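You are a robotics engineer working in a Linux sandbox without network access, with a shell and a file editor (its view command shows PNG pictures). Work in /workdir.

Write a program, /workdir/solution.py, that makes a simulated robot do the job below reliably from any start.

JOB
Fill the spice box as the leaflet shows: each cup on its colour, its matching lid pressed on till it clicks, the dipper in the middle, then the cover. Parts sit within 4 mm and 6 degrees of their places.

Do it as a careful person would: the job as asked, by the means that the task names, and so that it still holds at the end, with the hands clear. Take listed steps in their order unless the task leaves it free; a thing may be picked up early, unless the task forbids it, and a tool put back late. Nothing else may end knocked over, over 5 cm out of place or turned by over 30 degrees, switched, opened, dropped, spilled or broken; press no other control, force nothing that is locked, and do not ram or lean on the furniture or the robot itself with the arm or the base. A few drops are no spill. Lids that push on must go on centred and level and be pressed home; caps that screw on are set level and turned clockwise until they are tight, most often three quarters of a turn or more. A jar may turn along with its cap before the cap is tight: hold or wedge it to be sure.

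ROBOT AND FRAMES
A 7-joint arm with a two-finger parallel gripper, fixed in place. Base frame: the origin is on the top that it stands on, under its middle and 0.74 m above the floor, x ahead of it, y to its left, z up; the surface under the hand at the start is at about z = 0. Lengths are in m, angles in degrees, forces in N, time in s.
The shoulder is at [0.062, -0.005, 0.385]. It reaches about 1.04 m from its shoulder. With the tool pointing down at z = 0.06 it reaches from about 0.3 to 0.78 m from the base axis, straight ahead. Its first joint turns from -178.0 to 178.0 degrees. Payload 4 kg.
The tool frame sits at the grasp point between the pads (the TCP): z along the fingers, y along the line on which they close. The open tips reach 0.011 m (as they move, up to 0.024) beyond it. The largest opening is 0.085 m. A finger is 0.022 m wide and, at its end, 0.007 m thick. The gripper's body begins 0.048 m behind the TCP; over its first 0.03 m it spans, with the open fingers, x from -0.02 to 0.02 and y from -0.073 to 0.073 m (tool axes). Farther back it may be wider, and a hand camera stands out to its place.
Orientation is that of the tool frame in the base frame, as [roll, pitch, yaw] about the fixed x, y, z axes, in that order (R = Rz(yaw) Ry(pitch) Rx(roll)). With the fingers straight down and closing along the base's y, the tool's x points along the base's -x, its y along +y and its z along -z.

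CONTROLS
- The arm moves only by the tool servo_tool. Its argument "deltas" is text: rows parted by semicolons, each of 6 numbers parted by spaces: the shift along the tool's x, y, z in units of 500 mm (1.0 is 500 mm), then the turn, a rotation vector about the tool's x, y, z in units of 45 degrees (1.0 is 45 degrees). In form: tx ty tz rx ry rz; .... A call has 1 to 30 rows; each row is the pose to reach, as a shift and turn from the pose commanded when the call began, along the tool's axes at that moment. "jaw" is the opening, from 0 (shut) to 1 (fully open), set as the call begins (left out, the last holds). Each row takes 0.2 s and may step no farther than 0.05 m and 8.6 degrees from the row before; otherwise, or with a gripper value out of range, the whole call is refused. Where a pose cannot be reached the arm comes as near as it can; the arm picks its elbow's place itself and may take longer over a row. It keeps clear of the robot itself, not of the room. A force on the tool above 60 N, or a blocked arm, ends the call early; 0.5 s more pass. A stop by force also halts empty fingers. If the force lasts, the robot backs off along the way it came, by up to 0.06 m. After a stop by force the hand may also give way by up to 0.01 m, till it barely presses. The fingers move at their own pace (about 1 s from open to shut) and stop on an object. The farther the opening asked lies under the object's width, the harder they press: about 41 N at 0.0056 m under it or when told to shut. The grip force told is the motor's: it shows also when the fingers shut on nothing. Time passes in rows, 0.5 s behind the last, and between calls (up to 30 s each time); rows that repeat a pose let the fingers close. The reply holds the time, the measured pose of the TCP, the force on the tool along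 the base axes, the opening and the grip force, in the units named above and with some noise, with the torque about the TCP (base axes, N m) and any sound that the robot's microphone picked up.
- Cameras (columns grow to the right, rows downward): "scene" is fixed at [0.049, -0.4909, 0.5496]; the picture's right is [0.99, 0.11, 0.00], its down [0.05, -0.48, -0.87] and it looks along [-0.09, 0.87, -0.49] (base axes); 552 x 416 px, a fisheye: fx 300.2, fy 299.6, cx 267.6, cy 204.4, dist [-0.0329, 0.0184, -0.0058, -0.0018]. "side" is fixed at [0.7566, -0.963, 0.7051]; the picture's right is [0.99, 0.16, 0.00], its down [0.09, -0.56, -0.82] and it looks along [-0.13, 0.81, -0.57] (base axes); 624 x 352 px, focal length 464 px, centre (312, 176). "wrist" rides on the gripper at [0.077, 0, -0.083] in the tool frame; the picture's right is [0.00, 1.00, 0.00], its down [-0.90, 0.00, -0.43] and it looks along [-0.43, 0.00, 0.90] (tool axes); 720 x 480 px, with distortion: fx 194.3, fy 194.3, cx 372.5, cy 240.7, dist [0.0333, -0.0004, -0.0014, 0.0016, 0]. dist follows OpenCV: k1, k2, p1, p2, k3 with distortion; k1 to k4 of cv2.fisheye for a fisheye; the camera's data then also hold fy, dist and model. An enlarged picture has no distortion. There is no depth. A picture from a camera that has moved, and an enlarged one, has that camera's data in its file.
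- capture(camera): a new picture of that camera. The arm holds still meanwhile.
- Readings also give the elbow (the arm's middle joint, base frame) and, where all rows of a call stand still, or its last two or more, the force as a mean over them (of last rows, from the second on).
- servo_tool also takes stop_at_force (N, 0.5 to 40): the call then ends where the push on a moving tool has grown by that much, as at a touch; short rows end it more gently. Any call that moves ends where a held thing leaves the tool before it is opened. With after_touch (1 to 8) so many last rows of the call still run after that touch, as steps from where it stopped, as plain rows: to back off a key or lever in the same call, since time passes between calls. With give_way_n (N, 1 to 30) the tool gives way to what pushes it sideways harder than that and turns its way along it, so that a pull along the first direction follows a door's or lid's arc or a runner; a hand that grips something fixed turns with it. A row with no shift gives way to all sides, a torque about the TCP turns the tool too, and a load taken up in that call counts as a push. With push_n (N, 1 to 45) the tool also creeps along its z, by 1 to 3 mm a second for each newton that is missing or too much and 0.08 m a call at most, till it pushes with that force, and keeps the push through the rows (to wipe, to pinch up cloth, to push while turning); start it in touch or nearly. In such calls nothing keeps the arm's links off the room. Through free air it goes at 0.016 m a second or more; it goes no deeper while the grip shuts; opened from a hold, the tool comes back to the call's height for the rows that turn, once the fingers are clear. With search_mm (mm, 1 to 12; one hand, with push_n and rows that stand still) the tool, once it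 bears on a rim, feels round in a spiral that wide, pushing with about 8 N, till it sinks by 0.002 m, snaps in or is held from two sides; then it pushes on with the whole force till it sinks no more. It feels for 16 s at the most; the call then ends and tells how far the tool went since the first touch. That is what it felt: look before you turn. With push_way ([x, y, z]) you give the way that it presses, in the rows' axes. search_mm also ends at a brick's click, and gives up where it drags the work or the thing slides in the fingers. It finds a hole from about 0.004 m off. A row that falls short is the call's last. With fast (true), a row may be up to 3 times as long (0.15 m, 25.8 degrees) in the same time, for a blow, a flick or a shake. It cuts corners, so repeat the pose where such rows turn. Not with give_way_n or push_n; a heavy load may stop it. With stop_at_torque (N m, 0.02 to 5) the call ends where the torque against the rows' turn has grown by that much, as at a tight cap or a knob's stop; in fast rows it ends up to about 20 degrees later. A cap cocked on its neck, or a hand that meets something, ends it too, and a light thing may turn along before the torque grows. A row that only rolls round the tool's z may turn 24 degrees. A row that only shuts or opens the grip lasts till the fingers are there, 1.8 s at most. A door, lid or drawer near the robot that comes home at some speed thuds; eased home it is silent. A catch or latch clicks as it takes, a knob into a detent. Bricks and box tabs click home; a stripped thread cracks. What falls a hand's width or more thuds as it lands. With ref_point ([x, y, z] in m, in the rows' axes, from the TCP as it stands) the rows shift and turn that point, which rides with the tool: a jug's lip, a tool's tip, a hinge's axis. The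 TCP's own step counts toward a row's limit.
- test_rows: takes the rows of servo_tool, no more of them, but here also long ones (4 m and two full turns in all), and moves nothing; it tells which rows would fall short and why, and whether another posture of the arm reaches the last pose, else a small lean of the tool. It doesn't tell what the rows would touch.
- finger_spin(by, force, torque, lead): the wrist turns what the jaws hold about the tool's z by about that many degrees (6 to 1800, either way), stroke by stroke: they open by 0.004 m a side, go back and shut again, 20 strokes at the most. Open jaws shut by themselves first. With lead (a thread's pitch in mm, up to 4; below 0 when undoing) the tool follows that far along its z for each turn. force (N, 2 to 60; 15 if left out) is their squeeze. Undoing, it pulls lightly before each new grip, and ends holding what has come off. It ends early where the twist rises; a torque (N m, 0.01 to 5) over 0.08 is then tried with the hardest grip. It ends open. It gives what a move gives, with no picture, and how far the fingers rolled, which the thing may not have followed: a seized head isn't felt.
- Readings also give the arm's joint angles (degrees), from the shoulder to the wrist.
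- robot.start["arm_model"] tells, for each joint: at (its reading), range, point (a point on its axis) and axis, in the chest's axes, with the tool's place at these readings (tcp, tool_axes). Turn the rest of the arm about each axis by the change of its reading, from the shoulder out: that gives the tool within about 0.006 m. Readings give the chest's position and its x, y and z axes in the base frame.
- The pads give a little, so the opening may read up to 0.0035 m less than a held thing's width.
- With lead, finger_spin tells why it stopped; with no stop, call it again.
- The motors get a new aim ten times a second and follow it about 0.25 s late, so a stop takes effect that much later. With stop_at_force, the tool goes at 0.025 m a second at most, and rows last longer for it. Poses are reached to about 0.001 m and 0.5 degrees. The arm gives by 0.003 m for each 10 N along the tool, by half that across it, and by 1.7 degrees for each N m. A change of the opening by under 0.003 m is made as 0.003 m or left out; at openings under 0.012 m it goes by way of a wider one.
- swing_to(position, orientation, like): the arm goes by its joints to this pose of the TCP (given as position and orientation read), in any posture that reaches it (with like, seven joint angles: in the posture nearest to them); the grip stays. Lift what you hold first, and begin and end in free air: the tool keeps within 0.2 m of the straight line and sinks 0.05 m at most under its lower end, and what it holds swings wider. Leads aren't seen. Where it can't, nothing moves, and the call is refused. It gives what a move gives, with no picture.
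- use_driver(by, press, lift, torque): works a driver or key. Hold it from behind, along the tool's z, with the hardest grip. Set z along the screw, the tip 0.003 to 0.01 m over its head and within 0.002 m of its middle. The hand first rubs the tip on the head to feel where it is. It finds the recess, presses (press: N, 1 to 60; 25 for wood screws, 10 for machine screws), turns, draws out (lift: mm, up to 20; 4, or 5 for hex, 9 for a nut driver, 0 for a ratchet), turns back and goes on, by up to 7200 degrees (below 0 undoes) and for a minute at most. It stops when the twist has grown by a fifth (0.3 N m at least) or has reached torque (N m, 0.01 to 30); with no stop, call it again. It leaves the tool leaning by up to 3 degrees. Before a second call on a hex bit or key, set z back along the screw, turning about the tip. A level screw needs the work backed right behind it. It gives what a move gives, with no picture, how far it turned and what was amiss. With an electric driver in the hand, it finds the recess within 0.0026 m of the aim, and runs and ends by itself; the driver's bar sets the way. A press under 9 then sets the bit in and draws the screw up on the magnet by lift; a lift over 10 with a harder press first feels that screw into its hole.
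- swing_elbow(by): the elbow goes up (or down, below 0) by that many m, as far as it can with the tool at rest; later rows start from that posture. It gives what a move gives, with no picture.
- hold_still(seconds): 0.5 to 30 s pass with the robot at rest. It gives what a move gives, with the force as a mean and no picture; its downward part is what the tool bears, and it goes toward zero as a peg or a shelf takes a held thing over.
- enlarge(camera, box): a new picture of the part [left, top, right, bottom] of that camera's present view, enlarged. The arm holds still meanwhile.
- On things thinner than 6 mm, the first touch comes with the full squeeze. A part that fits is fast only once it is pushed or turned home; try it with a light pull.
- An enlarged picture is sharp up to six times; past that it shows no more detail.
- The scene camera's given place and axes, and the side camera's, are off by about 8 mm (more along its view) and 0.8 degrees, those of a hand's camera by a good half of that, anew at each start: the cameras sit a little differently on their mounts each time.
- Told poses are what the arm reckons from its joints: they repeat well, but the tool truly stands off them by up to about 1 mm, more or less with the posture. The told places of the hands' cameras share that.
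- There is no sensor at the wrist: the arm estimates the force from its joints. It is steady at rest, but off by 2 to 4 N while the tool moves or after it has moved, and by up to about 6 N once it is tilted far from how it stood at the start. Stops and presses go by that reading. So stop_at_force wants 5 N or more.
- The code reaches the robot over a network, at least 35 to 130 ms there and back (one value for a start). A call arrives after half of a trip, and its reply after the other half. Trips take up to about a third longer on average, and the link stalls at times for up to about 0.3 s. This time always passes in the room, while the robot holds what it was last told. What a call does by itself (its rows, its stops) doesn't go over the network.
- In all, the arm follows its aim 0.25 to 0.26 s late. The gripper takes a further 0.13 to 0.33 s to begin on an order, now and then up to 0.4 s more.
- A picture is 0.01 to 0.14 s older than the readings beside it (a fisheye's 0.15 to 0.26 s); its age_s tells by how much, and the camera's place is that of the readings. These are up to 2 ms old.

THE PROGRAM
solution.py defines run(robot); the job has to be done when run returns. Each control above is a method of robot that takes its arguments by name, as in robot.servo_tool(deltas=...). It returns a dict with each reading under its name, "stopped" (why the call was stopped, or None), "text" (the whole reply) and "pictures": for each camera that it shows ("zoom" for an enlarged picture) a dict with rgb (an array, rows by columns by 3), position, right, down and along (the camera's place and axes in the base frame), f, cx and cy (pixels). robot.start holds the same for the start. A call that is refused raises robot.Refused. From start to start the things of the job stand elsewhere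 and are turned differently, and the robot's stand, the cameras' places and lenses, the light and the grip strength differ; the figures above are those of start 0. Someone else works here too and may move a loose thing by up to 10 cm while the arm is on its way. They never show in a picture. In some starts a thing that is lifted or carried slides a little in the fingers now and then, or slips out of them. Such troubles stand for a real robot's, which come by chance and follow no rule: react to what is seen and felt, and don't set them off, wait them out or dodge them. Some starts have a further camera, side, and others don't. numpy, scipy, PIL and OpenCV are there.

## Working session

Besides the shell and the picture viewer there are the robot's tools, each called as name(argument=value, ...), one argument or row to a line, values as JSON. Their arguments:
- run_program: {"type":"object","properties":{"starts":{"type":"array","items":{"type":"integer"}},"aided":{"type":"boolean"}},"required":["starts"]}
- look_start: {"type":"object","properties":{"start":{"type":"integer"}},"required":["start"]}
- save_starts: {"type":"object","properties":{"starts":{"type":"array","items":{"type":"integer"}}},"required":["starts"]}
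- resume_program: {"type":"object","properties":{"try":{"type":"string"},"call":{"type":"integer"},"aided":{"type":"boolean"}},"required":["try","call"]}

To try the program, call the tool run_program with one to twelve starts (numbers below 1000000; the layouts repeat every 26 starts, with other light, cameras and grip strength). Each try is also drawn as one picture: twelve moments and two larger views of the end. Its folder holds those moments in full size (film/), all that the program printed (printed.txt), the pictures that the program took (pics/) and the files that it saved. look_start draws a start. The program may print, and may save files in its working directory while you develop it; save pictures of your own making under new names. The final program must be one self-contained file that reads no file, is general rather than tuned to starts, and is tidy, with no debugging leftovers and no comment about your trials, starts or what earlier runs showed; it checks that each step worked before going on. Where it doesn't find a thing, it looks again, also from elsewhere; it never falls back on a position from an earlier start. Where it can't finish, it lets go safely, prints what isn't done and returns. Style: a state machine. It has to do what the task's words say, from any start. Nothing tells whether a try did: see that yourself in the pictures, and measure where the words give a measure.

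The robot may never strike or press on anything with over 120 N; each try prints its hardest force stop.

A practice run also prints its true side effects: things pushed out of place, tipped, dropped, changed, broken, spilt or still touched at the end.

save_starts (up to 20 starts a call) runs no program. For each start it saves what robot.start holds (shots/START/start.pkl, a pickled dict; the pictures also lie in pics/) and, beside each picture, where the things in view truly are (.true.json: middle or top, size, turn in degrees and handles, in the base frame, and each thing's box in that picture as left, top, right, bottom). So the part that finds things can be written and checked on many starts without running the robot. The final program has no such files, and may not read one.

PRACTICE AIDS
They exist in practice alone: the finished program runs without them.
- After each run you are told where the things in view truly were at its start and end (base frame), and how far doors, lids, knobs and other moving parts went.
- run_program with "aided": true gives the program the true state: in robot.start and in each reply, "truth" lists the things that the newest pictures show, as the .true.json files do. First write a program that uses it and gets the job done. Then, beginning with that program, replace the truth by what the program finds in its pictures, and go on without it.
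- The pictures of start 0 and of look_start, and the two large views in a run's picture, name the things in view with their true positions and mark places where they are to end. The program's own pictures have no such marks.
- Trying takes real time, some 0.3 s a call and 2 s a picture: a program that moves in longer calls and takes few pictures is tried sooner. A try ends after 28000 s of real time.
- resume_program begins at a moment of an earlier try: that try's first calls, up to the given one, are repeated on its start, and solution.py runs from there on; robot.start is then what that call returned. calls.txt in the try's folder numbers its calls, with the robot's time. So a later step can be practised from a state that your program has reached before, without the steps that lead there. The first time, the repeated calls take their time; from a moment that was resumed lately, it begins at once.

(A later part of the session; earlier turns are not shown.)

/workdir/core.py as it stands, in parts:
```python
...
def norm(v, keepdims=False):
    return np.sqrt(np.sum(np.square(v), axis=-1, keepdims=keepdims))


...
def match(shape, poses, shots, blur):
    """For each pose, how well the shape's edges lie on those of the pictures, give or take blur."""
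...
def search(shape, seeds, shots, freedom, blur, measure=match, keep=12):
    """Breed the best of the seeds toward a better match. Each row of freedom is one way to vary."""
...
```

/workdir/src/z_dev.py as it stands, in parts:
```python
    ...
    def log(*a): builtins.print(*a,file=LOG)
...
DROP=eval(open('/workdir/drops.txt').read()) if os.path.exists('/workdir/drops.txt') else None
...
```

run_program(
  starts=[1,4,11,14,16,17,20,22,24,2,9,10],
  aided=true,
)

```text
start 1: the program ran to its end; ended at 842 s after 324 calls; force stops 0; side effects: none; picture: runs/019_start1/film.png
truly, at the start (base frame, m): spice box middle [0.296, -0.054, 0.024], turned -46.0 degrees; chilli cup middle [0.803, 0.187, 0.021], turned 43.0 degrees; turmeric cup middle [0.463, 0.036, 0.033], turned 45.0 degrees; pepper cup middle [0.53, -0.052, 0.033], turned 125.0 degrees; cardamom cup middle [0.753, 0.129, 0.033], turned -163.0 degrees; salt cup middle [0.59, 0.033, 0.033], turned 45.0 degrees; brass dipper middle [0.637, 0.317, 0.03], turned 57.0 degrees; spice box cover middle [0.163, -0.264, 0.062], turned 45.0 degrees; red knobbed lid middle [0.432, 0.187, 0.025], turned -138.0 degrees; yellow knobbed lid middle [0.614, 0.131, 0.025], turned -46.0 degrees; black knobbed lid middle [0.51, 0.276, 0.025], turned 31.0 degrees; green knobbed lid middle [0.498, 0.124, 0.025], turned 74.0 degrees; white knobbed lid middle [0.384, 0.086, 0.025], turned 149.0 degrees
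truly, at the end (base frame, m): spice box middle [0.296, -0.054, 0.024], turned -46.0 degrees; chilli cup middle [0.341, -0.011, 0.045], turned 89.0 degrees; turmeric cup middle [0.352, -0.084, 0.045], turned 39.0 degrees; pepper cup middle [0.286, -0.115, 0.045], turned 80.0 degrees; cardamom cup middle [0.234, -0.062, 0.045], turned -59.0 degrees; salt cup middle [0.269, 0.003, 0.045], turned 28.0 degrees; brass dipper middle [0.334, -0.047, 0.056], turned -45.0 degrees; spice box cover middle [0.163, -0.264, 0.062], turned 45.0 degrees; red knobbed lid middle [0.341, -0.011, 0.072], turned -174.0 degrees; yellow knobbed lid middle [0.352, -0.084, 0.072], turned -82.0 degrees; black knobbed lid middle [0.286, -0.115, 0.072], turned -17.0 degrees; green knobbed lid middle [0.234, -0.062, 0.072], turned 42.0 degrees; white knobbed lid middle [0.269, 0.003, 0.072], turned 132.0 degrees; pale work board middle [0.375, -0.052, 0.006], turned -135.0 degrees; spice box leaflet middle [0.588, -0.221, 0.133], turned -138.0 degrees
truly, parts that move: light switch rocker turns from -7 (shut) to 7 (open) degrees: 7 at the start, 7 to 7 on the way, 7 at the end; door lever turns from 0 (shut) to 40 (open) degrees: -0 at the start, -0 to -0 on the way, -0 at the end
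Not done: dipper, cover.
real 3357s calls 324 pics 109 elbow 0.46 mem 365

start 4: the program ran to its end; ended at 758 s after 330 calls; force stops 0; side effects: none; picture: runs/019_start4/film.png
truly, at the start (base frame, m): spice box middle [0.406, -0.022, 0.024], turned -135.0 degrees; chilli cup middle [0.804, 0.216, 0.033], turned -63.0 degrees; turmeric cup middle [0.304, 0.107, 0.027], turned -129.0 degrees; pepper cup middle [0.612, 0.033, 0.033], turned -177.0 degrees; cardamom cup middle [0.813, 0.332, 0.021], turned 171.0 degrees; salt cup middle [0.649, 0.115, 0.033], turned 41.0 degrees; brass dipper middle [0.714, 0.333, 0.042], turned 99.0 degrees; spice box cover middle [0.227, -0.204, 0.062], turned 45.0 degrees; red knobbed lid middle [0.52, 0.226, 0.025], turned 45.0 degrees; yellow knobbed lid middle [0.647, 0.223, 0.025], turned 45.0 degrees; black knobbed lid middle [0.615, 0.376, 0.025], turned -23.0 degrees; green knobbed lid middle [0.586, 0.161, 0.025], turned 45.0 degrees; white knobbed lid middle [0.48, 0.142, 0.025], turned -100.0 degrees; spice box leaflet middle [0.633, -0.175, 0.133], turned -135.0 degrees; pale work board middle [0.437, 0.01, 0.006], turned -135.0 degrees
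truly, at the end (base frame, m): spice box middle [0.406, -0.022, 0.024], turned -135.0 degrees; chilli cup middle [0.45, -0.064, 0.045], turned -93.0 degrees; turmeric cup middle [0.379, -0.077, 0.045], turned -167.0 degrees; pepper cup middle [0.343, -0.013, 0.045], turned 153.0 degrees; cardamom cup middle [0.396, 0.04, 0.045], turned 82.0 degrees; salt cup middle [0.462, 0.007, 0.045], turned 52.0 degrees; brass dipper middle [0.406, -0.022, 0.054], turned -135.0 degrees; spice box cover middle [0.407, -0.022, 0.074], turned 104.0 degrees; red knobbed lid middle [0.45, -0.064, 0.072], turned 40.0 degrees; yellow knobbed lid middle [0.379, -0.077, 0.072], turned 7.0 degrees; black knobbed lid middle [0.343, -0.013, 0.072], turned -29.0 degrees; green knobbed lid middle [0.396, 0.04, 0.072], turned 30.0 degrees; white knobbed lid middle [0.462, 0.007, 0.072], turned -119.0 degrees; pale work board middle [0.437, 0.01, 0.006], turned -135.0 degrees; spice box leaflet middle [0.633, -0.175, 0.133], turned -135.0 degrees
truly, parts that move: light switch rocker turns from -7 (shut) to 7 (open) degrees: 7 at the start, 7 to 7 on the way, 7 at the end
The spice box is filled and covered.
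real 3108s calls 330 pics 95 elbow 0.38 mem 367

start 11: the program ran to its end; ended at 764 s after 292 calls; force stops 0; side effects: none; picture: runs/019_start11/film.png
truly, at the start (base frame, m): spice box middle [0.378, -0.049, 0.024], turned -135.0 degrees; chilli cup middle [0.804, 0.143, 0.021], turned -78.0 degrees; turmeric cup middle [0.499, 0.052, 0.033], turned 114.0 degrees; pepper cup middle [0.564, 0.006, 0.033], turned 45.0 degrees; cardamom cup middle [0.772, 0.228, 0.033], turned 160.0 degrees; salt cup middle [0.625, 0.068, 0.033], turned 45.0 degrees; brass dipper middle [0.692, 0.22, 0.042], turned 34.0 degrees; spice box cover middle [0.198, -0.229, 0.062], turned 45.0 degrees; red knobbed lid middle [0.503, 0.206, 0.025], turned -143.0 degrees; yellow knobbed lid middle [0.656, 0.333, 0.025], turned -65.0 degrees; black knobbed lid middle [0.421, 0.25, 0.013], turned -135.0 degrees; green knobbed lid middle [0.56, 0.133, 0.025], turned 45.0 degrees; white knobbed lid middle [0.433, 0.136, 0.025], turned 45.0 degrees; spice box leaflet middle [0.589, -0.208, 0.133], turned -137.0 degrees; pale work board middle [0.41, -0.017, 0.006], turned -135.0 degrees
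truly, at the end (base frame, m): spice box middle [0.378, -0.049, 0.024], turned -135.0 degrees; chilli cup middle [0.423, -0.093, 0.045], turned -101.0 degrees; turmeric cup middle [0.35, -0.103, 0.045], turned 87.0 degrees; pepper cup middle [0.318, -0.039, 0.045], turned 12.0 degrees; cardamom cup middle [0.369, 0.013, 0.045], turned 142.0 degrees; salt cup middle [0.434, -0.02, 0.045], turned 169.0 degrees; brass dipper middle [0.692, 0.22, 0.042], turned 34.0 degrees; spice box cover middle [0.198, -0.229, 0.062], turned 45.0 degrees; red knobbed lid middle [0.503, 0.206, 0.025], turned -143.0 degrees; yellow knobbed lid middle [0.35, -0.103, 0.072], turned -158.0 degrees; black knobbed lid middle [0.421, 0.25, 0.013], turned -135.0 degrees; green knobbed lid middle [0.56, 0.133, 0.025], turned 45.0 degrees; white knobbed lid middle [0.433, 0.136, 0.025], turned 45.0 degrees; pale work board middle [0.41, -0.017, 0.006], turned -135.0 degrees; spice box leaflet middle [0.589, -0.208, 0.133], turned -137.0 degrees
truly, parts that move: light switch rocker turns from -7 (shut) to 7 (open) degrees: 7 at the start, 7 to 7 on the way, 7 at the end
Not done: white cup, red lid, white lid, green lid, black lid, dipper, cover.
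real 2988s calls 292 pics 104 elbow 0.45 mem 403

start 14: the program ran to its end; ended at 1392 s after 575 calls; force stops 0; side effects: none; picture: runs/019_start14/film.png
truly, at the start (base frame, m): spice box middle [0.286, 0.196, 0.024], turned -91.0 degrees; chilli cup middle [0.49, 0.603, 0.021], turned -85.0 degrees; turmeric cup middle [0.289, 0.366, 0.033], turned 89.0 degrees; pepper cup middle [0.381, 0.364, 0.033], turned 89.0 degrees; cardamom cup middle [0.458, 0.515, 0.021], turned -25.0 degrees; salt cup middle [0.383, 0.451, 0.033], turned 89.0 degrees; brass dipper middle [0.327, 0.685, 0.03], turned 106.0 degrees; spice box cover middle [0.281, -0.059, 0.062], turned 89.0 degrees; red knobbed lid middle [0.199, 0.455, 0.025], turned 89.0 degrees; yellow knobbed lid middle [0.209, 0.666, 0.025], turned -45.0 degrees; black knobbed lid middle [0.12, 0.469, 0.013], turned -7.0 degrees; green knobbed lid middle [0.275, 0.445, 0.025], turned -92.0 degrees; white knobbed lid middle [0.143, 0.361, 0.023], turned 35.0 degrees; pale work board middle [0.287, 0.241, 0.006], turned -91.0 degrees; spice box leaflet middle [0.572, 0.199, 0.133], turned -93.0 degrees
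truly, at the end (base frame, m): spice box middle [0.286, 0.196, 0.024], turned -91.0 degrees; chilli cup middle [0.349, 0.195, 0.045], turned -101.0 degrees; turmeric cup middle [0.304, 0.138, 0.045], turned 11.0 degrees; pepper cup middle [0.236, 0.16, 0.045], turned 72.0 degrees; cardamom cup middle [0.237, 0.233, 0.045], turned -21.0 degrees; salt cup middle [0.307, 0.256, 0.045], turned 87.0 degrees; brass dipper middle [0.327, 0.685, 0.03], turned 106.0 degrees; spice box cover middle [0.281, -0.059, 0.062], turned 89.0 degrees; red knobbed lid middle [0.283, 0.194, 0.037], turned 118.0 degrees; yellow knobbed lid middle [0.304, 0.138, 0.072], turned -87.0 degrees; black knobbed lid middle [0.236, 0.16, 0.072], turned -54.0 degrees; green knobbed lid middle [0.237, 0.233, 0.072], turned -118.0 degrees; white knobbed lid middle [0.307, 0.256, 0.072], turned -16.0 degrees; pale work board middle [0.287, 0.241, 0.006], turned -91.0 degrees; spice box leaflet middle [0.572, 0.199, 0.133], turned -93.0 degrees
truly, parts that move: light switch rocker turns from -7 (shut) to 7 (open) degrees: 7 at the start, 7 to 7 on the way, 7 at the end
Not done: red lid, dipper, cover.
real 4925s calls 575 pics 173 elbow 0.46 mem 441

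start 16: the program ran to its end; ended at 892 s after 426 calls; force stops 0; side effects: none; picture: runs/019_start16/film.png
truly, at the start (base frame, m): spice box middle [0.349, -0.067, 0.024], turned 57.0 degrees; chilli cup middle [0.826, 0.148, 0.021], turned 102.0 degrees; turmeric cup middle [0.527, 0.068, 0.033], turned -51.0 degrees; pepper cup middle [0.564, 0.006, 0.033], turned 45.0 degrees; cardamom cup middle [0.802, 0.243, 0.021], turned 112.0 degrees; salt cup middle [0.625, 0.068, 0.033], turned 45.0 degrees; brass dipper middle [0.711, 0.329, 0.03], turned -11.0 degrees; spice box cover middle [0.175, -0.293, 0.062], turned 128.0 degrees; red knobbed lid middle [0.495, 0.198, 0.025], turned 45.0 degrees; yellow knobbed lid middle [0.622, 0.194, 0.025], turned 45.0 degrees; black knobbed lid middle [0.638, 0.3, 0.025], turned -141.0 degrees; green knobbed lid middle [0.56, 0.133, 0.025], turned 45.0 degrees; white knobbed lid middle [0.433, 0.136, 0.025], turned 45.0 degrees; spice box leaflet middle [0.643, -0.17, 0.133], turned -135.0 degrees; pale work board middle [0.41, -0.017, 0.006], turned -135.0 degrees; light switch rocker middle [0.887, -0.081, 0.553], turned to 7.0 degrees (shut -7.0, open 7.0)
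truly, at the end (base frame, m): spice box middle [0.353, -0.067, 0.024], turned 57.0 degrees; chilli cup middle [0.3, -0.034, 0.045], turned -12.0 degrees; turmeric cup middle [0.37, -0.008, 0.045], turned -39.0 degrees; pepper cup middle [0.416, -0.065, 0.045], turned 172.0 degrees; cardamom cup middle [0.375, -0.124, 0.045], turned 99.0 degrees; salt cup middle [0.304, -0.106, 0.045], turned -6.0 degrees; brass dipper middle [0.711, 0.329, 0.03], turned -11.0 degrees; spice box cover middle [0.176, -0.293, 0.062], turned 128.0 degrees; red knobbed lid middle [0.3, -0.034, 0.072], turned 11.0 degrees; yellow knobbed lid middle [0.37, -0.008, 0.072], turned 26.0 degrees; black knobbed lid middle [0.444, 0.145, 0.025], turned -155.0 degrees; green knobbed lid middle [0.375, -0.124, 0.072], turned -31.0 degrees; white knobbed lid middle [0.304, -0.106, 0.072], turned -4.0 degrees; pale work board middle [0.411, -0.017, 0.006], turned -135.0 degrees; spice box leaflet middle [0.643, -0.17, 0.133], turned -135.0 degrees
truly, parts that move: light switch rocker turns from -7 (shut) to 7 (open) degrees: 7 at the start, 7 to 7 on the way, 7 at the end; door lever turns from 0 (shut) to 40 (open) degrees: -0 at the start, -0 to -0 on the way, -0 at the end
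Not done: black lid, dipper, cover.
real 4115s calls 426 pics 114 elbow 0.44 mem 383

start 17: the program ran to its end; ended at 896 s after 362 calls; force stops 0; side effects: none; picture: runs/019_start17/film.png
truly, at the start (base frame, m): spice box middle [0.366, -0.045, 0.024], turned 134.0 degrees; chilli cup middle [0.8, 0.243, 0.021], turned -133.0 degrees; turmeric cup middle [0.505, 0.048, 0.033], turned 27.0 degrees; pepper cup middle [0.564, 0.006, 0.033], turned 45.0 degrees; cardamom cup middle [0.793, 0.129, 0.021], turned 104.0 degrees; salt cup middle [0.643, 0.078, 0.033], turned 82.0 degrees; brass dipper middle [0.694, 0.24, 0.042], turned 75.0 degrees; spice box cover middle [0.198, -0.229, 0.062], turned 45.0 degrees; red knobbed lid middle [0.495, 0.198, 0.025], turned 45.0 degrees; yellow knobbed lid middle [0.622, 0.194, 0.025], turned 45.0 degrees; black knobbed lid middle [0.602, 0.34, 0.025], turned -142.0 degrees; green knobbed lid middle [0.56, 0.133, 0.025], turned 45.0 degrees; white knobbed lid middle [0.39, 0.174, 0.022], turned 105.0 degrees
truly, at the end (base frame, m): spice box middle [0.367, -0.045, 0.024], turned 134.0 degrees; chilli cup middle [0.322, -0.088, 0.045], turned 108.0 degrees; turmeric cup middle [0.313, -0.015, 0.045], turned 27.0 degrees; pepper cup middle [0.378, 0.015, 0.045], turned 21.0 degrees; cardamom cup middle [0.427, -0.038, 0.045], turned 89.0 degrees; salt cup middle [0.394, -0.1, 0.045], turned 66.0 degrees; brass dipper middle [0.366, -0.045, 0.054], turned 136.0 degrees; spice box cover middle [0.367, -0.045, 0.074], turned 98.0 degrees; red knobbed lid middle [0.322, -0.088, 0.072], turned 38.0 degrees; yellow knobbed lid middle [0.313, -0.015, 0.072], turned 17.0 degrees; black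 knobbed lid middle [0.378, 0.015, 0.072], turned -176.0 degrees; green knobbed lid middle [0.427, -0.038, 0.072], turned 16.0 degrees; white knobbed lid middle [0.394, -0.1, 0.072], turned 44.0 degrees; pale work board middle [0.41, -0.017, 0.006], turned -135.0 degrees; spice box leaflet middle [0.598, -0.208, 0.133], turned -133.0 degrees
truly, parts that move: light switch rocker turns from -7 (shut) to 7 (open) degrees: 7 at the start, 7 to 7 on the way, 7 at the end
The spice box is filled and covered.
real 3579s calls 362 pics 104 elbow 0.41 mem 381

start 20: the program ran to its end; ended at 2638 s after 1013 calls; force stops 0; side effects: none; picture: runs/019_start20/film.png
truly, at the start (base frame, m): spice box middle [0.327, -0.035, 0.024], turned 117.0 degrees; chilli cup middle [0.819, 0.228, 0.021], turned 17.0 degrees; turmeric cup middle [0.499, 0.071, 0.033], turned 45.0 degrees; pepper cup middle [0.564, 0.006, 0.033], turned 45.0 degrees; cardamom cup middle [0.709, 0.162, 0.033], turned -59.0 degrees; salt cup middle [0.618, 0.076, 0.033], turned -71.0 degrees; brass dipper middle [0.691, 0.332, 0.03], turned 172.0 degrees; spice box cover middle [0.146, -0.295, 0.062], turned 96.0 degrees; red knobbed lid middle [0.495, 0.198, 0.025], turned 45.0 degrees; yellow knobbed lid middle [0.622, 0.194, 0.025], turned 45.0 degrees; black knobbed lid middle [0.526, 0.333, 0.019], turned 20.0 degrees; green knobbed lid middle [0.56, 0.133, 0.025], turned 45.0 degrees; white knobbed lid middle [0.416, 0.139, 0.025], turned 120.0 degrees
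truly, at the end (base frame, m): spice box middle [0.327, -0.035, 0.024], turned 117.0 degrees; chilli cup middle [0.271, -0.062, 0.045], turned 85.0 degrees; turmeric cup middle [0.283, 0.009, 0.045], turned 42.0 degrees; pepper cup middle [0.355, 0.019, 0.045], turned 16.0 degrees; cardamom cup middle [0.388, -0.045, 0.045], turned -77.0 degrees; salt cup middle [0.338, -0.097, 0.045], turned -103.0 degrees; brass dipper middle [0.691, 0.332, 0.03], turned 172.0 degrees; spice box cover middle [0.146, -0.295, 0.062], turned 96.0 degrees; red knobbed lid middle [0.271, -0.062, 0.072], turned -4.0 degrees; yellow knobbed lid middle [0.283, 0.009, 0.072], turned 17.0 degrees; black knobbed lid middle [0.355, 0.019, 0.072], turned -30.0 degrees; green knobbed lid middle [0.566, 0.138, 0.026], turned 6.0 degrees; white knobbed lid middle [0.338, -0.097, 0.072], turned 86.0 degrees; spice box leaflet middle [0.626, -0.175, 0.133], turned -138.0 degrees; pale work board middle [0.41, -0.017, 0.006], turned -135.0 degrees
truly, parts that move: door lever turns from 0 (shut) to 40 (open) degrees: -0 at the start, -0 to -0 on the way, -0 at the end
Not done: green lid, dipper, cover.
real 8455s calls 1013 pics 400 elbow 0.41 mem 457

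start 22: the program ran to its end; ended at 3446 s after 1231 calls; force stops 0; side effects: none; picture: runs/019_start22/film.png
truly, at the start (base frame, m): spice box middle [0.396, 0.001, 0.024], turned 30.0 degrees; chilli cup middle [0.735, 0.182, 0.033], turned -24.0 degrees; turmeric cup middle [0.534, 0.107, 0.033], turned 45.0 degrees; pepper cup middle [0.622, 0.03, 0.033], turned 43.0 degrees; cardamom cup middle [0.805, 0.148, 0.027], turned 48.0 degrees; salt cup middle [0.66, 0.103, 0.033], turned 45.0 degrees; brass dipper middle [0.785, 0.321, 0.03], turned 119.0 degrees; spice box cover middle [0.233, -0.194, 0.062], turned 45.0 degrees; red knobbed lid middle [0.552, 0.289, 0.025], turned -55.0 degrees; yellow knobbed lid middle [0.673, 0.248, 0.025], turned 126.0 degrees; black knobbed lid middle [0.653, 0.377, 0.025], turned -132.0 degrees; green knobbed lid middle [0.595, 0.168, 0.025], turned 45.0 degrees; white knobbed lid middle [0.447, 0.226, 0.023], turned 144.0 degrees; pale work board middle [0.445, 0.018, 0.006], turned -135.0 degrees; spice box leaflet middle [0.633, -0.174, 0.133], turned -137.0 degrees
truly, at the end (base frame, m): spice box middle [0.396, 0.001, 0.024], turned 30.0 degrees; chilli cup middle [0.366, 0.054, 0.045], turned -24.0 degrees; turmeric cup middle [0.439, 0.047, 0.045], turned 22.0 degrees; pepper cup middle [0.453, -0.023, 0.045], turned 85.0 degrees; cardamom cup middle [0.389, -0.059, 0.045], turned -145.0 degrees; salt cup middle [0.336, -0.012, 0.045], turned 29.0 degrees; brass dipper middle [0.785, 0.321, 0.03], turned 119.0 degrees; spice box cover middle [0.233, -0.194, 0.062], turned 45.0 degrees; red knobbed lid middle [0.366, 0.054, 0.072], turned -74.0 degrees; yellow knobbed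 lid middle [0.439, 0.047, 0.072], turned 110.0 degrees; black knobbed lid middle [0.453, -0.023, 0.072], turned -163.0 degrees; green knobbed lid middle [0.4, 0.001, 0.037], turned 101.0 degrees; white knobbed lid middle [0.336, -0.012, 0.072], turned 99.0 degrees; shallow tiffin tin middle [-0.028, -0.498, 0.023], turned 45.0 degrees
truly, parts that move: light switch rocker turns from -7 (shut) to 7 (open) degrees: 7 at the start, 7 to 7 on the way, 7 at the end
Not done: green lid, dipper, cover.
real 10395s calls 1231 pics 471 elbow 0.45 mem 440

start 24: the program ran to its end; ended at 815 s after 350 calls; force stops 0; side effects: none; picture: runs/019_start24/film.png
truly, at the start (base frame, m): spice box middle [0.319, -0.067, 0.024], turned 149.0 degrees; chilli cup middle [0.736, 0.084, 0.028], turned 134.0 degrees; turmeric cup middle [0.463, 0.036, 0.033], turned 45.0 degrees; pepper cup middle [0.528, -0.029, 0.033], turned 45.0 degrees; cardamom cup middle [0.767, 0.196, 0.027], turned 52.0 degrees; salt cup middle [0.605, 0.027, 0.033], turned -40.0 degrees; brass dipper middle [0.709, 0.27, 0.03], turned -95.0 degrees; spice box cover middle [0.163, -0.264, 0.062], turned 45.0 degrees; red knobbed lid middle [0.448, 0.161, 0.025], turned -30.0 degrees; yellow knobbed lid middle [0.581, 0.323, 0.025], turned -71.0 degrees; black knobbed lid middle [0.462, 0.284, 0.013], turned -40.0 degrees; green knobbed lid middle [0.537, 0.108, 0.025], turned 103.0 degrees; white knobbed lid middle [0.398, 0.101, 0.025], turned 45.0 degrees; spice box leaflet middle [0.575, -0.229, 0.133], turned -136.0 degrees; pale work board middle [0.375, -0.052, 0.006], turned -135.0 degrees
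truly, at the end (base frame, m): spice box middle [0.319, -0.067, 0.024], turned 149.0 degrees; chilli cup middle [0.287, -0.122, 0.045], turned -17.0 degrees; turmeric cup middle [0.258, -0.052, 0.045], turned 30.0 degrees; pepper cup middle [0.313, -0.005, 0.045], turned 35.0 degrees; cardamom cup middle [0.376, -0.043, 0.045], turned 90.0 degrees; salt cup middle [0.36, -0.113, 0.045], turned -149.0 degrees; brass dipper middle [0.319, -0.068, 0.054], turned 147.0 degrees; spice box cover middle [0.319, -0.067, 0.074], turned 120.0 degrees; red knobbed lid middle [0.287, -0.122, 0.072], turned -77.0 degrees; yellow knobbed lid middle [0.258, -0.052, 0.072], turned -131.0 degrees; black knobbed lid middle [0.313, -0.005, 0.072], turned -71.0 degrees; green knobbed lid middle [0.376, -0.043, 0.072], turned 68.0 degrees; white knobbed lid middle [0.36, -0.113, 0.072], turned 15.0 degrees; pale work board middle [0.375, -0.052, 0.006], turned -135.0 degrees; spice box leaflet middle [0.575, -0.229, 0.133], turned -136.0 degrees
truly, parts that move: light switch rocker turns from -7 (shut) to 7 (open) degrees: 7 at the start, 7 to 7 on the way, 7 at the end
The spice box is filled and covered.
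real 3334s calls 350 pics 99 elbow 0.40 mem 372

start 2: the program ran to its end; ended at 975 s after 384 calls; force stops 0; side effects: none; picture: runs/019_start2/film.png
truly, at the start (base frame, m): spice box middle [0.414, -0.014, 0.024], turned -135.0 degrees; chilli cup middle [0.767, 0.09, 0.021], turned -98.0 degrees; turmeric cup middle [0.381, 0.18, 0.027], turned -112.0 degrees; pepper cup middle [0.603, 0.071, 0.033], turned -136.0 degrees; cardamom cup middle [0.825, 0.234, 0.033], turned -8.0 degrees; salt cup middle [0.66, 0.103, 0.033], turned 45.0 degrees; brass dipper middle [0.809, 0.334, 0.03], turned -84.0 degrees; spice box cover middle [0.233, -0.194, 0.062], turned 45.0 degrees; red knobbed lid middle [0.535, 0.211, 0.025], turned -38.0 degrees; yellow knobbed lid middle [0.694, 0.241, 0.025], turned -38.0 degrees; black knobbed lid middle [0.604, 0.392, 0.021], turned -141.0 degrees; green knobbed lid middle [0.595, 0.168, 0.025], turned 45.0 degrees; white knobbed lid middle [0.479, 0.15, 0.025], turned 136.0 degrees
truly, at the end (base frame, m): spice box middle [0.414, -0.014, 0.024], turned -135.0 degrees; chilli cup middle [0.458, -0.058, 0.045], turned -129.0 degrees; turmeric cup middle [0.386, -0.069, 0.045], turned -170.0 degrees; pepper cup middle [0.353, -0.005, 0.045], turned -121.0 degrees; cardamom cup middle [0.403, 0.047, 0.045], turned -68.0 degrees; salt cup middle [0.468, 0.014, 0.045], turned 41.0 degrees; brass dipper middle [0.414, -0.014, 0.054], turned -134.0 degrees; spice box cover middle [0.415, -0.014, 0.074], turned 98.0 degrees; red knobbed lid middle [0.458, -0.058, 0.072], turned -78.0 degrees; yellow knobbed lid middle [0.386, -0.069, 0.072], turned -66.0 degrees; black knobbed lid middle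 [0.353, -0.005, 0.072], turned 178.0 degrees; green knobbed lid middle [0.403, 0.047, 0.072], turned 38.0 degrees; white knobbed lid middle [0.468, 0.014, 0.072], turned 120.0 degrees; pale work board middle [0.446, 0.018, 0.006], turned -135.0 degrees; spice box leaflet middle [0.641, -0.177, 0.133], turned -133.0 degrees
truly, parts that move: light switch rocker turns from -7 (shut) to 7 (open) degrees: 7 at the start, 7 to 7 on the way, 7 at the end
The spice box is filled and covered.
real 3849s calls 384 pics 108 elbow 0.41 mem 384

start 9: the program ran to its end; ended at 3332 s after 1205 calls; force stops 0; side effects: none; picture: runs/019_start9/film.png
truly, at the start (base frame, m): spice box middle [0.277, -0.334, 0.024], turned 88.0 degrees; chilli cup middle [0.784, -0.348, 0.021], turned -88.0 degrees; turmeric cup middle [0.453, -0.302, 0.033], turned 0.0 degrees; pepper cup middle [0.471, -0.391, 0.033], turned 11.0 degrees; cardamom cup middle [0.646, -0.48, 0.021], turned -29.0 degrees; salt cup middle [0.575, -0.386, 0.033], turned 8.0 degrees; brass dipper middle [0.75, -0.202, 0.042], turned 90.0 degrees; spice box cover middle [0.028, -0.302, 0.062], turned 0.0 degrees; red knobbed lid middle [0.498, -0.196, 0.025], turned 121.0 degrees; yellow knobbed lid middle [0.628, -0.273, 0.025], turned -89.0 degrees; black knobbed lid middle [0.637, -0.174, 0.025], turned -93.0 degrees; green knobbed lid middle [0.549, -0.295, 0.025], turned -65.0 degrees; white knobbed lid middle [0.403, -0.149, 0.021], turned 97.0 degrees; pale work board middle [0.328, -0.302, 0.006], turned 180.0 degrees
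truly, at the end (base frame, m): spice box middle [0.277, -0.334, 0.024], turned 88.0 degrees; chilli cup middle [0.214, -0.334, 0.045], turned -115.0 degrees; turmeric cup middle [0.26, -0.274, 0.045], turned -17.0 degrees; pepper cup middle [0.329, -0.299, 0.045], turned -5.0 degrees; cardamom cup middle [0.327, -0.373, 0.045], turned -17.0 degrees; salt cup middle [0.255, -0.393, 0.045], turned -24.0 degrees; brass dipper middle [0.75, -0.202, 0.042], turned 90.0 degrees; spice box cover middle [0.028, -0.302, 0.062], turned 0.0 degrees; red knobbed lid middle [0.273, -0.332, 0.038], turned -64.0 degrees; yellow knobbed lid middle [0.26, -0.274, 0.072], turned -121.0 degrees; black knobbed lid middle [0.329, -0.299, 0.072], turned -124.0 degrees; green knobbed lid middle [0.327, -0.373, 0.072], turned -82.0 degrees; white knobbed lid middle [0.263, -0.322, 0.062], turned 77.0 degrees; orange t-shirt middle [-0.101, -0.58, 0.036], its own corners (two of the hem, then the upper outer ends) [[-0.097, -0.659, 0.005], [-0.105, -0.587, 0.005], [-0.003, -0.531, 0.005], [-0.178, -0.635, 0.005]], the middle of its top edge [-0.078, -0.496, 0.009], 20% lying open; laundry tub middle [-0.092, -0.583, 0.035], turned 180.0 degrees; shallow tiffin tin middle [-0.372, -0.332, 0.023], turned 0.0 degrees
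truly, parts that move: door lever turns from 0 (shut) to 40 (open) degrees: -0 at the start, -0 to -0 on the way, -0 at the end
Not done: red lid, white lid, dipper, cover.
real 9833s calls 1205 pics 479 elbow 0.41 mem 445

start 10: the program ran to its end; ended at 731 s after 323 calls; force stops 0; side effects: none; picture: runs/019_start10/film.png
truly, at the start (base frame, m): spice box middle [0.285, 0.191, 0.024], turned -91.0 degrees; chilli cup middle [0.463, 0.622, 0.021], turned 39.0 degrees; turmeric cup middle [0.3, 0.351, 0.033], turned -38.0 degrees; pepper cup middle [0.38, 0.36, 0.033], turned 89.0 degrees; cardamom cup middle [0.347, 0.643, 0.033], turned -77.0 degrees; salt cup middle [0.399, 0.491, 0.033], turned 145.0 degrees; brass dipper middle [0.23, 0.721, 0.015], turned 89.0 degrees; spice box cover middle [0.283, -0.151, 0.062], turned -47.0 degrees; red knobbed lid middle [0.197, 0.449, 0.025], turned 89.0 degrees; yellow knobbed lid middle [0.293, 0.56, 0.025], turned -71.0 degrees; black knobbed lid middle [0.137, 0.567, 0.021], turned 125.0 degrees; green knobbed lid middle [0.319, 0.448, 0.025], turned 80.0 degrees; white knobbed lid middle [0.152, 0.372, 0.025], turned 161.0 degrees
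truly, at the end (base frame, m): spice box middle [0.286, 0.191, 0.024], turned -91.0 degrees; chilli cup middle [0.348, 0.192, 0.045], turned 19.0 degrees; turmeric cup middle [0.305, 0.13, 0.045], turned -65.0 degrees; pepper cup middle [0.235, 0.156, 0.045], turned 59.0 degrees; cardamom cup middle [0.237, 0.228, 0.045], turned -90.0 degrees; salt cup middle [0.305, 0.249, 0.045], turned 158.0 degrees; brass dipper middle [0.286, 0.191, 0.054], turned -92.0 degrees; spice box cover middle [0.286, 0.191, 0.074], turned 33.0 degrees; red knobbed lid middle [0.348, 0.192, 0.072], turned 43.0 degrees; yellow knobbed lid middle [0.305, 0.13, 0.072], turned -98.0 degrees; black knobbed lid middle [0.235, 0.156, 0.072], turned 102.0 degrees; green knobbed lid middle [0.237, 0.228, 0.072], turned 79.0 degrees; white knobbed lid middle [0.305, 0.249, 0.072], turned 130.0 degrees; pale work board middle [0.286, 0.236, 0.006], turned -91.0 degrees; spice box leaflet middle [0.57, 0.25, 0.133], turned -87.0 degrees
The spice box is filled and covered.
real 3172s calls 323 pics 88 elbow 0.39 mem 373
```

```bash
cd /workdir; cat > tl.py <<'E'
import re,sys,numpy as np,itertools
num=lambda s:np.array([float(x) for x in re.findall(r'-?\d+\.?\d*',s)])
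for run in sys.argv[1:]:
    out=[]; thing=last=None; call=0; hot=False
    def add(x):
        global last
        if thing!=last: out.append('\n  '+thing+':'); last=thing
        out.append(x)
    for l in open(f'runs/{run}/log.txt'):
        m=re.match(r'#(\d+) \S+ t=\S+ (\w+) \[(.*)\]',l)
        if m:
            call,state,thing=int(m[1]),m[2],m[3]
            if state in('PUT_ASIDE','SEEK_BOX','GIVE_UP'): add(state)
            continue
        if l.startswith('DROP'): add('DROP')
        elif 'rummage' in l: add('-')
        elif 'confirm' in l:
            a,b=l.split('truth'); t=num(b)
            if 'None' in a: continue
            out.pop() if out[-1]=='-' else 0
            d=np.linalg.norm(num(a)[:3]-t[:3]*1000); add(f'#{call}'+('R' if d<45 else 'FP')+f'(t{num(a)[3]:.0f}/{t[3]:.0f} z{t[2]*1000:.0f})')
        elif l.startswith('PRINT') and 'forced' not in l and 'Not done' not in l and 'filled' not in l:
            w=l.split(': ',1)[1]; add({'it is not wh':'lost','the jaws did':'jaws','the fingers ':'touch','it does not ':'nosit','it is not to':'unseen'}.get(w[:12],w[:26].strip().replace(' ','_'))+f'@{call}')
        elif re.search(r'goal \[',l) and thing==last: add('OK')
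        elif state=='RELEASE' and 0: pass
    s=' '.join(out); s=re.sub(r'(- ){3,}',lambda m:f'-x{len(m[0])//2} ',s)
    ok=[x.strip() for x in s.split('\n') if re.fullmatch(r'\s*[\w ]+: DROP (- )?#\d+R\S+ \S+ OK\s*',x)]
    print(run,len(ok),'plain:',' '.join(re.sub(r'.*? ?(\w+): .*\((\S+) .*',r'\1\2',x) for x in ok)); [print(x[:330]) for x in s.split('\n') if x.strip() and x.strip() not in ok]
E
python3 tl.py $(cd runs; ls -d 019*)
```

```text
019_start1 3 plain: cupt1/0 lidt13/13 lidt1/0
  dipper: DROP - #242R(t31/32 z56) there_is_no_way_to_grip_it@257 there_is_no_way_to_grip_it@263 there_is_no_way_to_grip_it@269 there_is_no_way_to_grip_it@275 there_is_no_way_to_grip_it@281 there_is_no_way_to_grip_it@287 there_is_no_way_to_grip_it@293 there_is_no_way_to_grip_it@299 there_is_no_way_to_grip_it@305 there_is_no_way_
019_start10 1 plain: dippert89/88
  cover: DROP - #281FP(t15/15 z88) PUT_ASIDE OK
019_start11 0 plain: 
  white cup: DROP #69R(t90/90 z37) lost@77 #80R(t90/90 z37) lost@87 #90R(t89/90 z37) lost@98 #132R(t90/90 z37) lost@140 #142R(t90/90 z37) lost@148 #150R(t90/90 z37) lost@157 #160R(t90/90 z37) OK 
  yellow lid: jaws@199 lost@204 #206R(t0/0 z25) DROP - #220R(t44/44 z58) OK 
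  white cup: nosit@255 nosit@264 nosit@272 nosit@280 nosit@288 GIVE_UP
019_start14 4 plain: cupt0/0 lidt11/12 lidt26/26 lidt1/0
  black cup: the_arm_was_stopped_on_its@109 #110R(t0/0 z33) DROP #126R(t0/0 z45) OK 
  red lid: DROP -x7 #176FP(t88/180 z37) lost@244 - #247FP(t99/180 z37) lost@267 #269FP(t98/180 z37) lost@278 
  red lid: -x8 #360FP(t63/180 z37) lost@448 -x4 unseen@451 unseen@508 unseen@530 unseen@552 GIVE_UP
019_start16 2 plain: cupt7/7 cupt90/90
  green lid: jaws@208 lost@213 #215R(t0/0 z25) OK 
  black lid: DROP #245R(t34/35 z39) nosit@262 nosit@274 nosit@286 SEEK_BOX PUT_ASIDE nosit@319 nosit@331 nosit@343 nosit@355 nosit@367 nosit@379 nosit@391 nosit@403 nosit@415 GIVE_UP PUT_ASIDE
019_start17 3 plain: cupt0/0 lidt1/0 dippert88/88
  red lid: DROP #165FP(t71/41 z40) lost@177 #179R(t41/41 z40) OK 
  green lid: the_arm_was_stopped_on_its@225 #227R(t0/0 z25) OK 
  cover: DROP #325FP(t8/8 z76) PUT_ASIDE OK
019_start2 3 plain: lidt0/0 lidt1/0 dippert89/88
  black cup: DROP #103R(t180/180 z33) lost@112 #114R(t180/180 z33) OK 
  cover: DROP #347FP(t9/9 z77) PUT_ASIDE OK
019_start20 0 plain: 
  yellow lid: DROP -x4 #114R(t0/0 z25) OK 
  green lid: DROP -x9 unseen@207 -x17 unseen@288 
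  black lid: the_arm_was_stopped_on_its@453 #455R(t0/0 z25) OK 
  green lid: -x5 #477R(t140/142 z26) lost@542 -x4 #544R(t141/142 z26) lost@583 #585R(t141/142 z26) lost@593 -x3 #595R(t141/142 z26) lost@618 -x5 #620FP(t65/142 z26) lost@670 -x15 #673FP(t108/142 z26) lost@811 -x22 unseen@813 GIVE_UP
019_start22 1 plain: lidt0/0
  yellow cup: DROP #37R(t89/90 z37) the_arm_was_stopped_on_its@48 #50R(t47/47 z56) OK 
  green cup: the_arm_was_stopped_on_its@108 - #110R(t0/0 z21) OK 
  green lid: DROP -x9 unseen@229 -x15 #312FP(t79/180 z37) lost@446 #464FP(t101/180 z37) lost@470 - - #472FP(t93/180 z37) lost@505 -x6 #507FP(t64/180 z37) lost@568 -x21 unseen@570 -x10 #774FP(t78/180 z37) lost@881 -x18 unseen@883 -x18 #1044FP(t110/180 z37) lost@1228 GIVE_UP
019_start24 3 plain: cupt0/0 cupt90/90 dippert88/87
  green lid: DROP #196R(t1/0 z25) the_arm_was_stopped_on_its@207 #209R(t12/13 z31) OK 
  cover: DROP #314FP(t15/16 z88) PUT_ASIDE OK
019_start4 3 plain: cupt6/7 lidt42/43 dippert88/87
  red lid: jaws@140 lost@145 #147R(t0/0 z25) OK 
  cover: DROP #295FP(t16/17 z91) PUT_ASIDE OK
019_start9 1 plain: cupt89/90
  red lid: DROP -x9 unseen@165 -x17 unseen@244 
  white lid: DROP #413R(t46/46 z62) there_is_no_way_to_grip_it@423 there_is_no_way_to_grip_it@429 there_is_no_way_to_grip_it@435 
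  red lid: -x24 unseen@467 
  white lid: there_is_no_way_to_grip_it@679 there_is_no_way_to_grip_it@685 there_is_no_way_to_grip_it@691 
  red lid: -x7 #691FP(t73/149 z38) lost@769 -x19 unseen@772 
  white lid: there_is_no_way_to_grip_it@928 there_is_no_way_to_grip_it@934 there_is_no_way_to_grip_it@940 
  red lid: -x19 unseen@940 -x12 #1090FP(t90/149 z38) lost@1202 GIVE_UP
```

```bash
cd /workdir; ls; wc -l src/*; cat drops.txt; cat build.sh
```

```text
__pycache__
build.sh
cal.pkl
cases.pkl
core.py
data
dev.py
drops.txt
dset.py
e1.py
e2.py
ed.py
geo0.py
lay.py
lay.txt
lay2.py
lib0.py
m1.py
m2.py
m3.py
m4.npy
mk_test.py
mont.py
o1.txt
o2.txt
pics
r1.pkl
r2.pkl
runs
shots
sk.py
slid.py
solution.py
src
src_012
src_018
start0
t1.py
t10.py
t11.py
t12.py
t13.py
t14.py
t15.py
t16.py
t17.py
t18.py
t19.py
t2.py
t20.py
t21.py
t22.py
t23.py
t24.py
t25.py
t26.py
t27.py
t28.py
t29.py
t3.py
t30.py
t31.py
t32.py
t33.py
t34.py
t35.py
t36.py
t37.py
t38.py
t39.py
t4.py
t40.py
t41.py
t42.py
t43.out
t43.py
t44.py
t45.py
t5.py
t6.py
t7.py
t8.py
t9.py
tl.py
tumbled.pkl
u1.py
v
   130 src/a_base.py
   176 src/b_arm.py
   165 src/c_eye.py
   238 src/d_shape.py
   218 src/e_room.py
   416 src/f_find.py
   136 src/g_plan.py
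   428 src/h_job.py
    33 src/z_collect.py
   101 src/z_dev.py
  2041 total
dict(cup=0.35,lid=0.4,dipper=1,cover=1,span=(0.2,0.97))
#!/bin/sh
cd /workdir; cat src/[a-h]_*.py > solution.py; [ "$1" = final ] || cat src/z_dev.py >> solution.py; python3 -m pyflakes solution.py 2>/dev/null; python3 -c "import solution"
```

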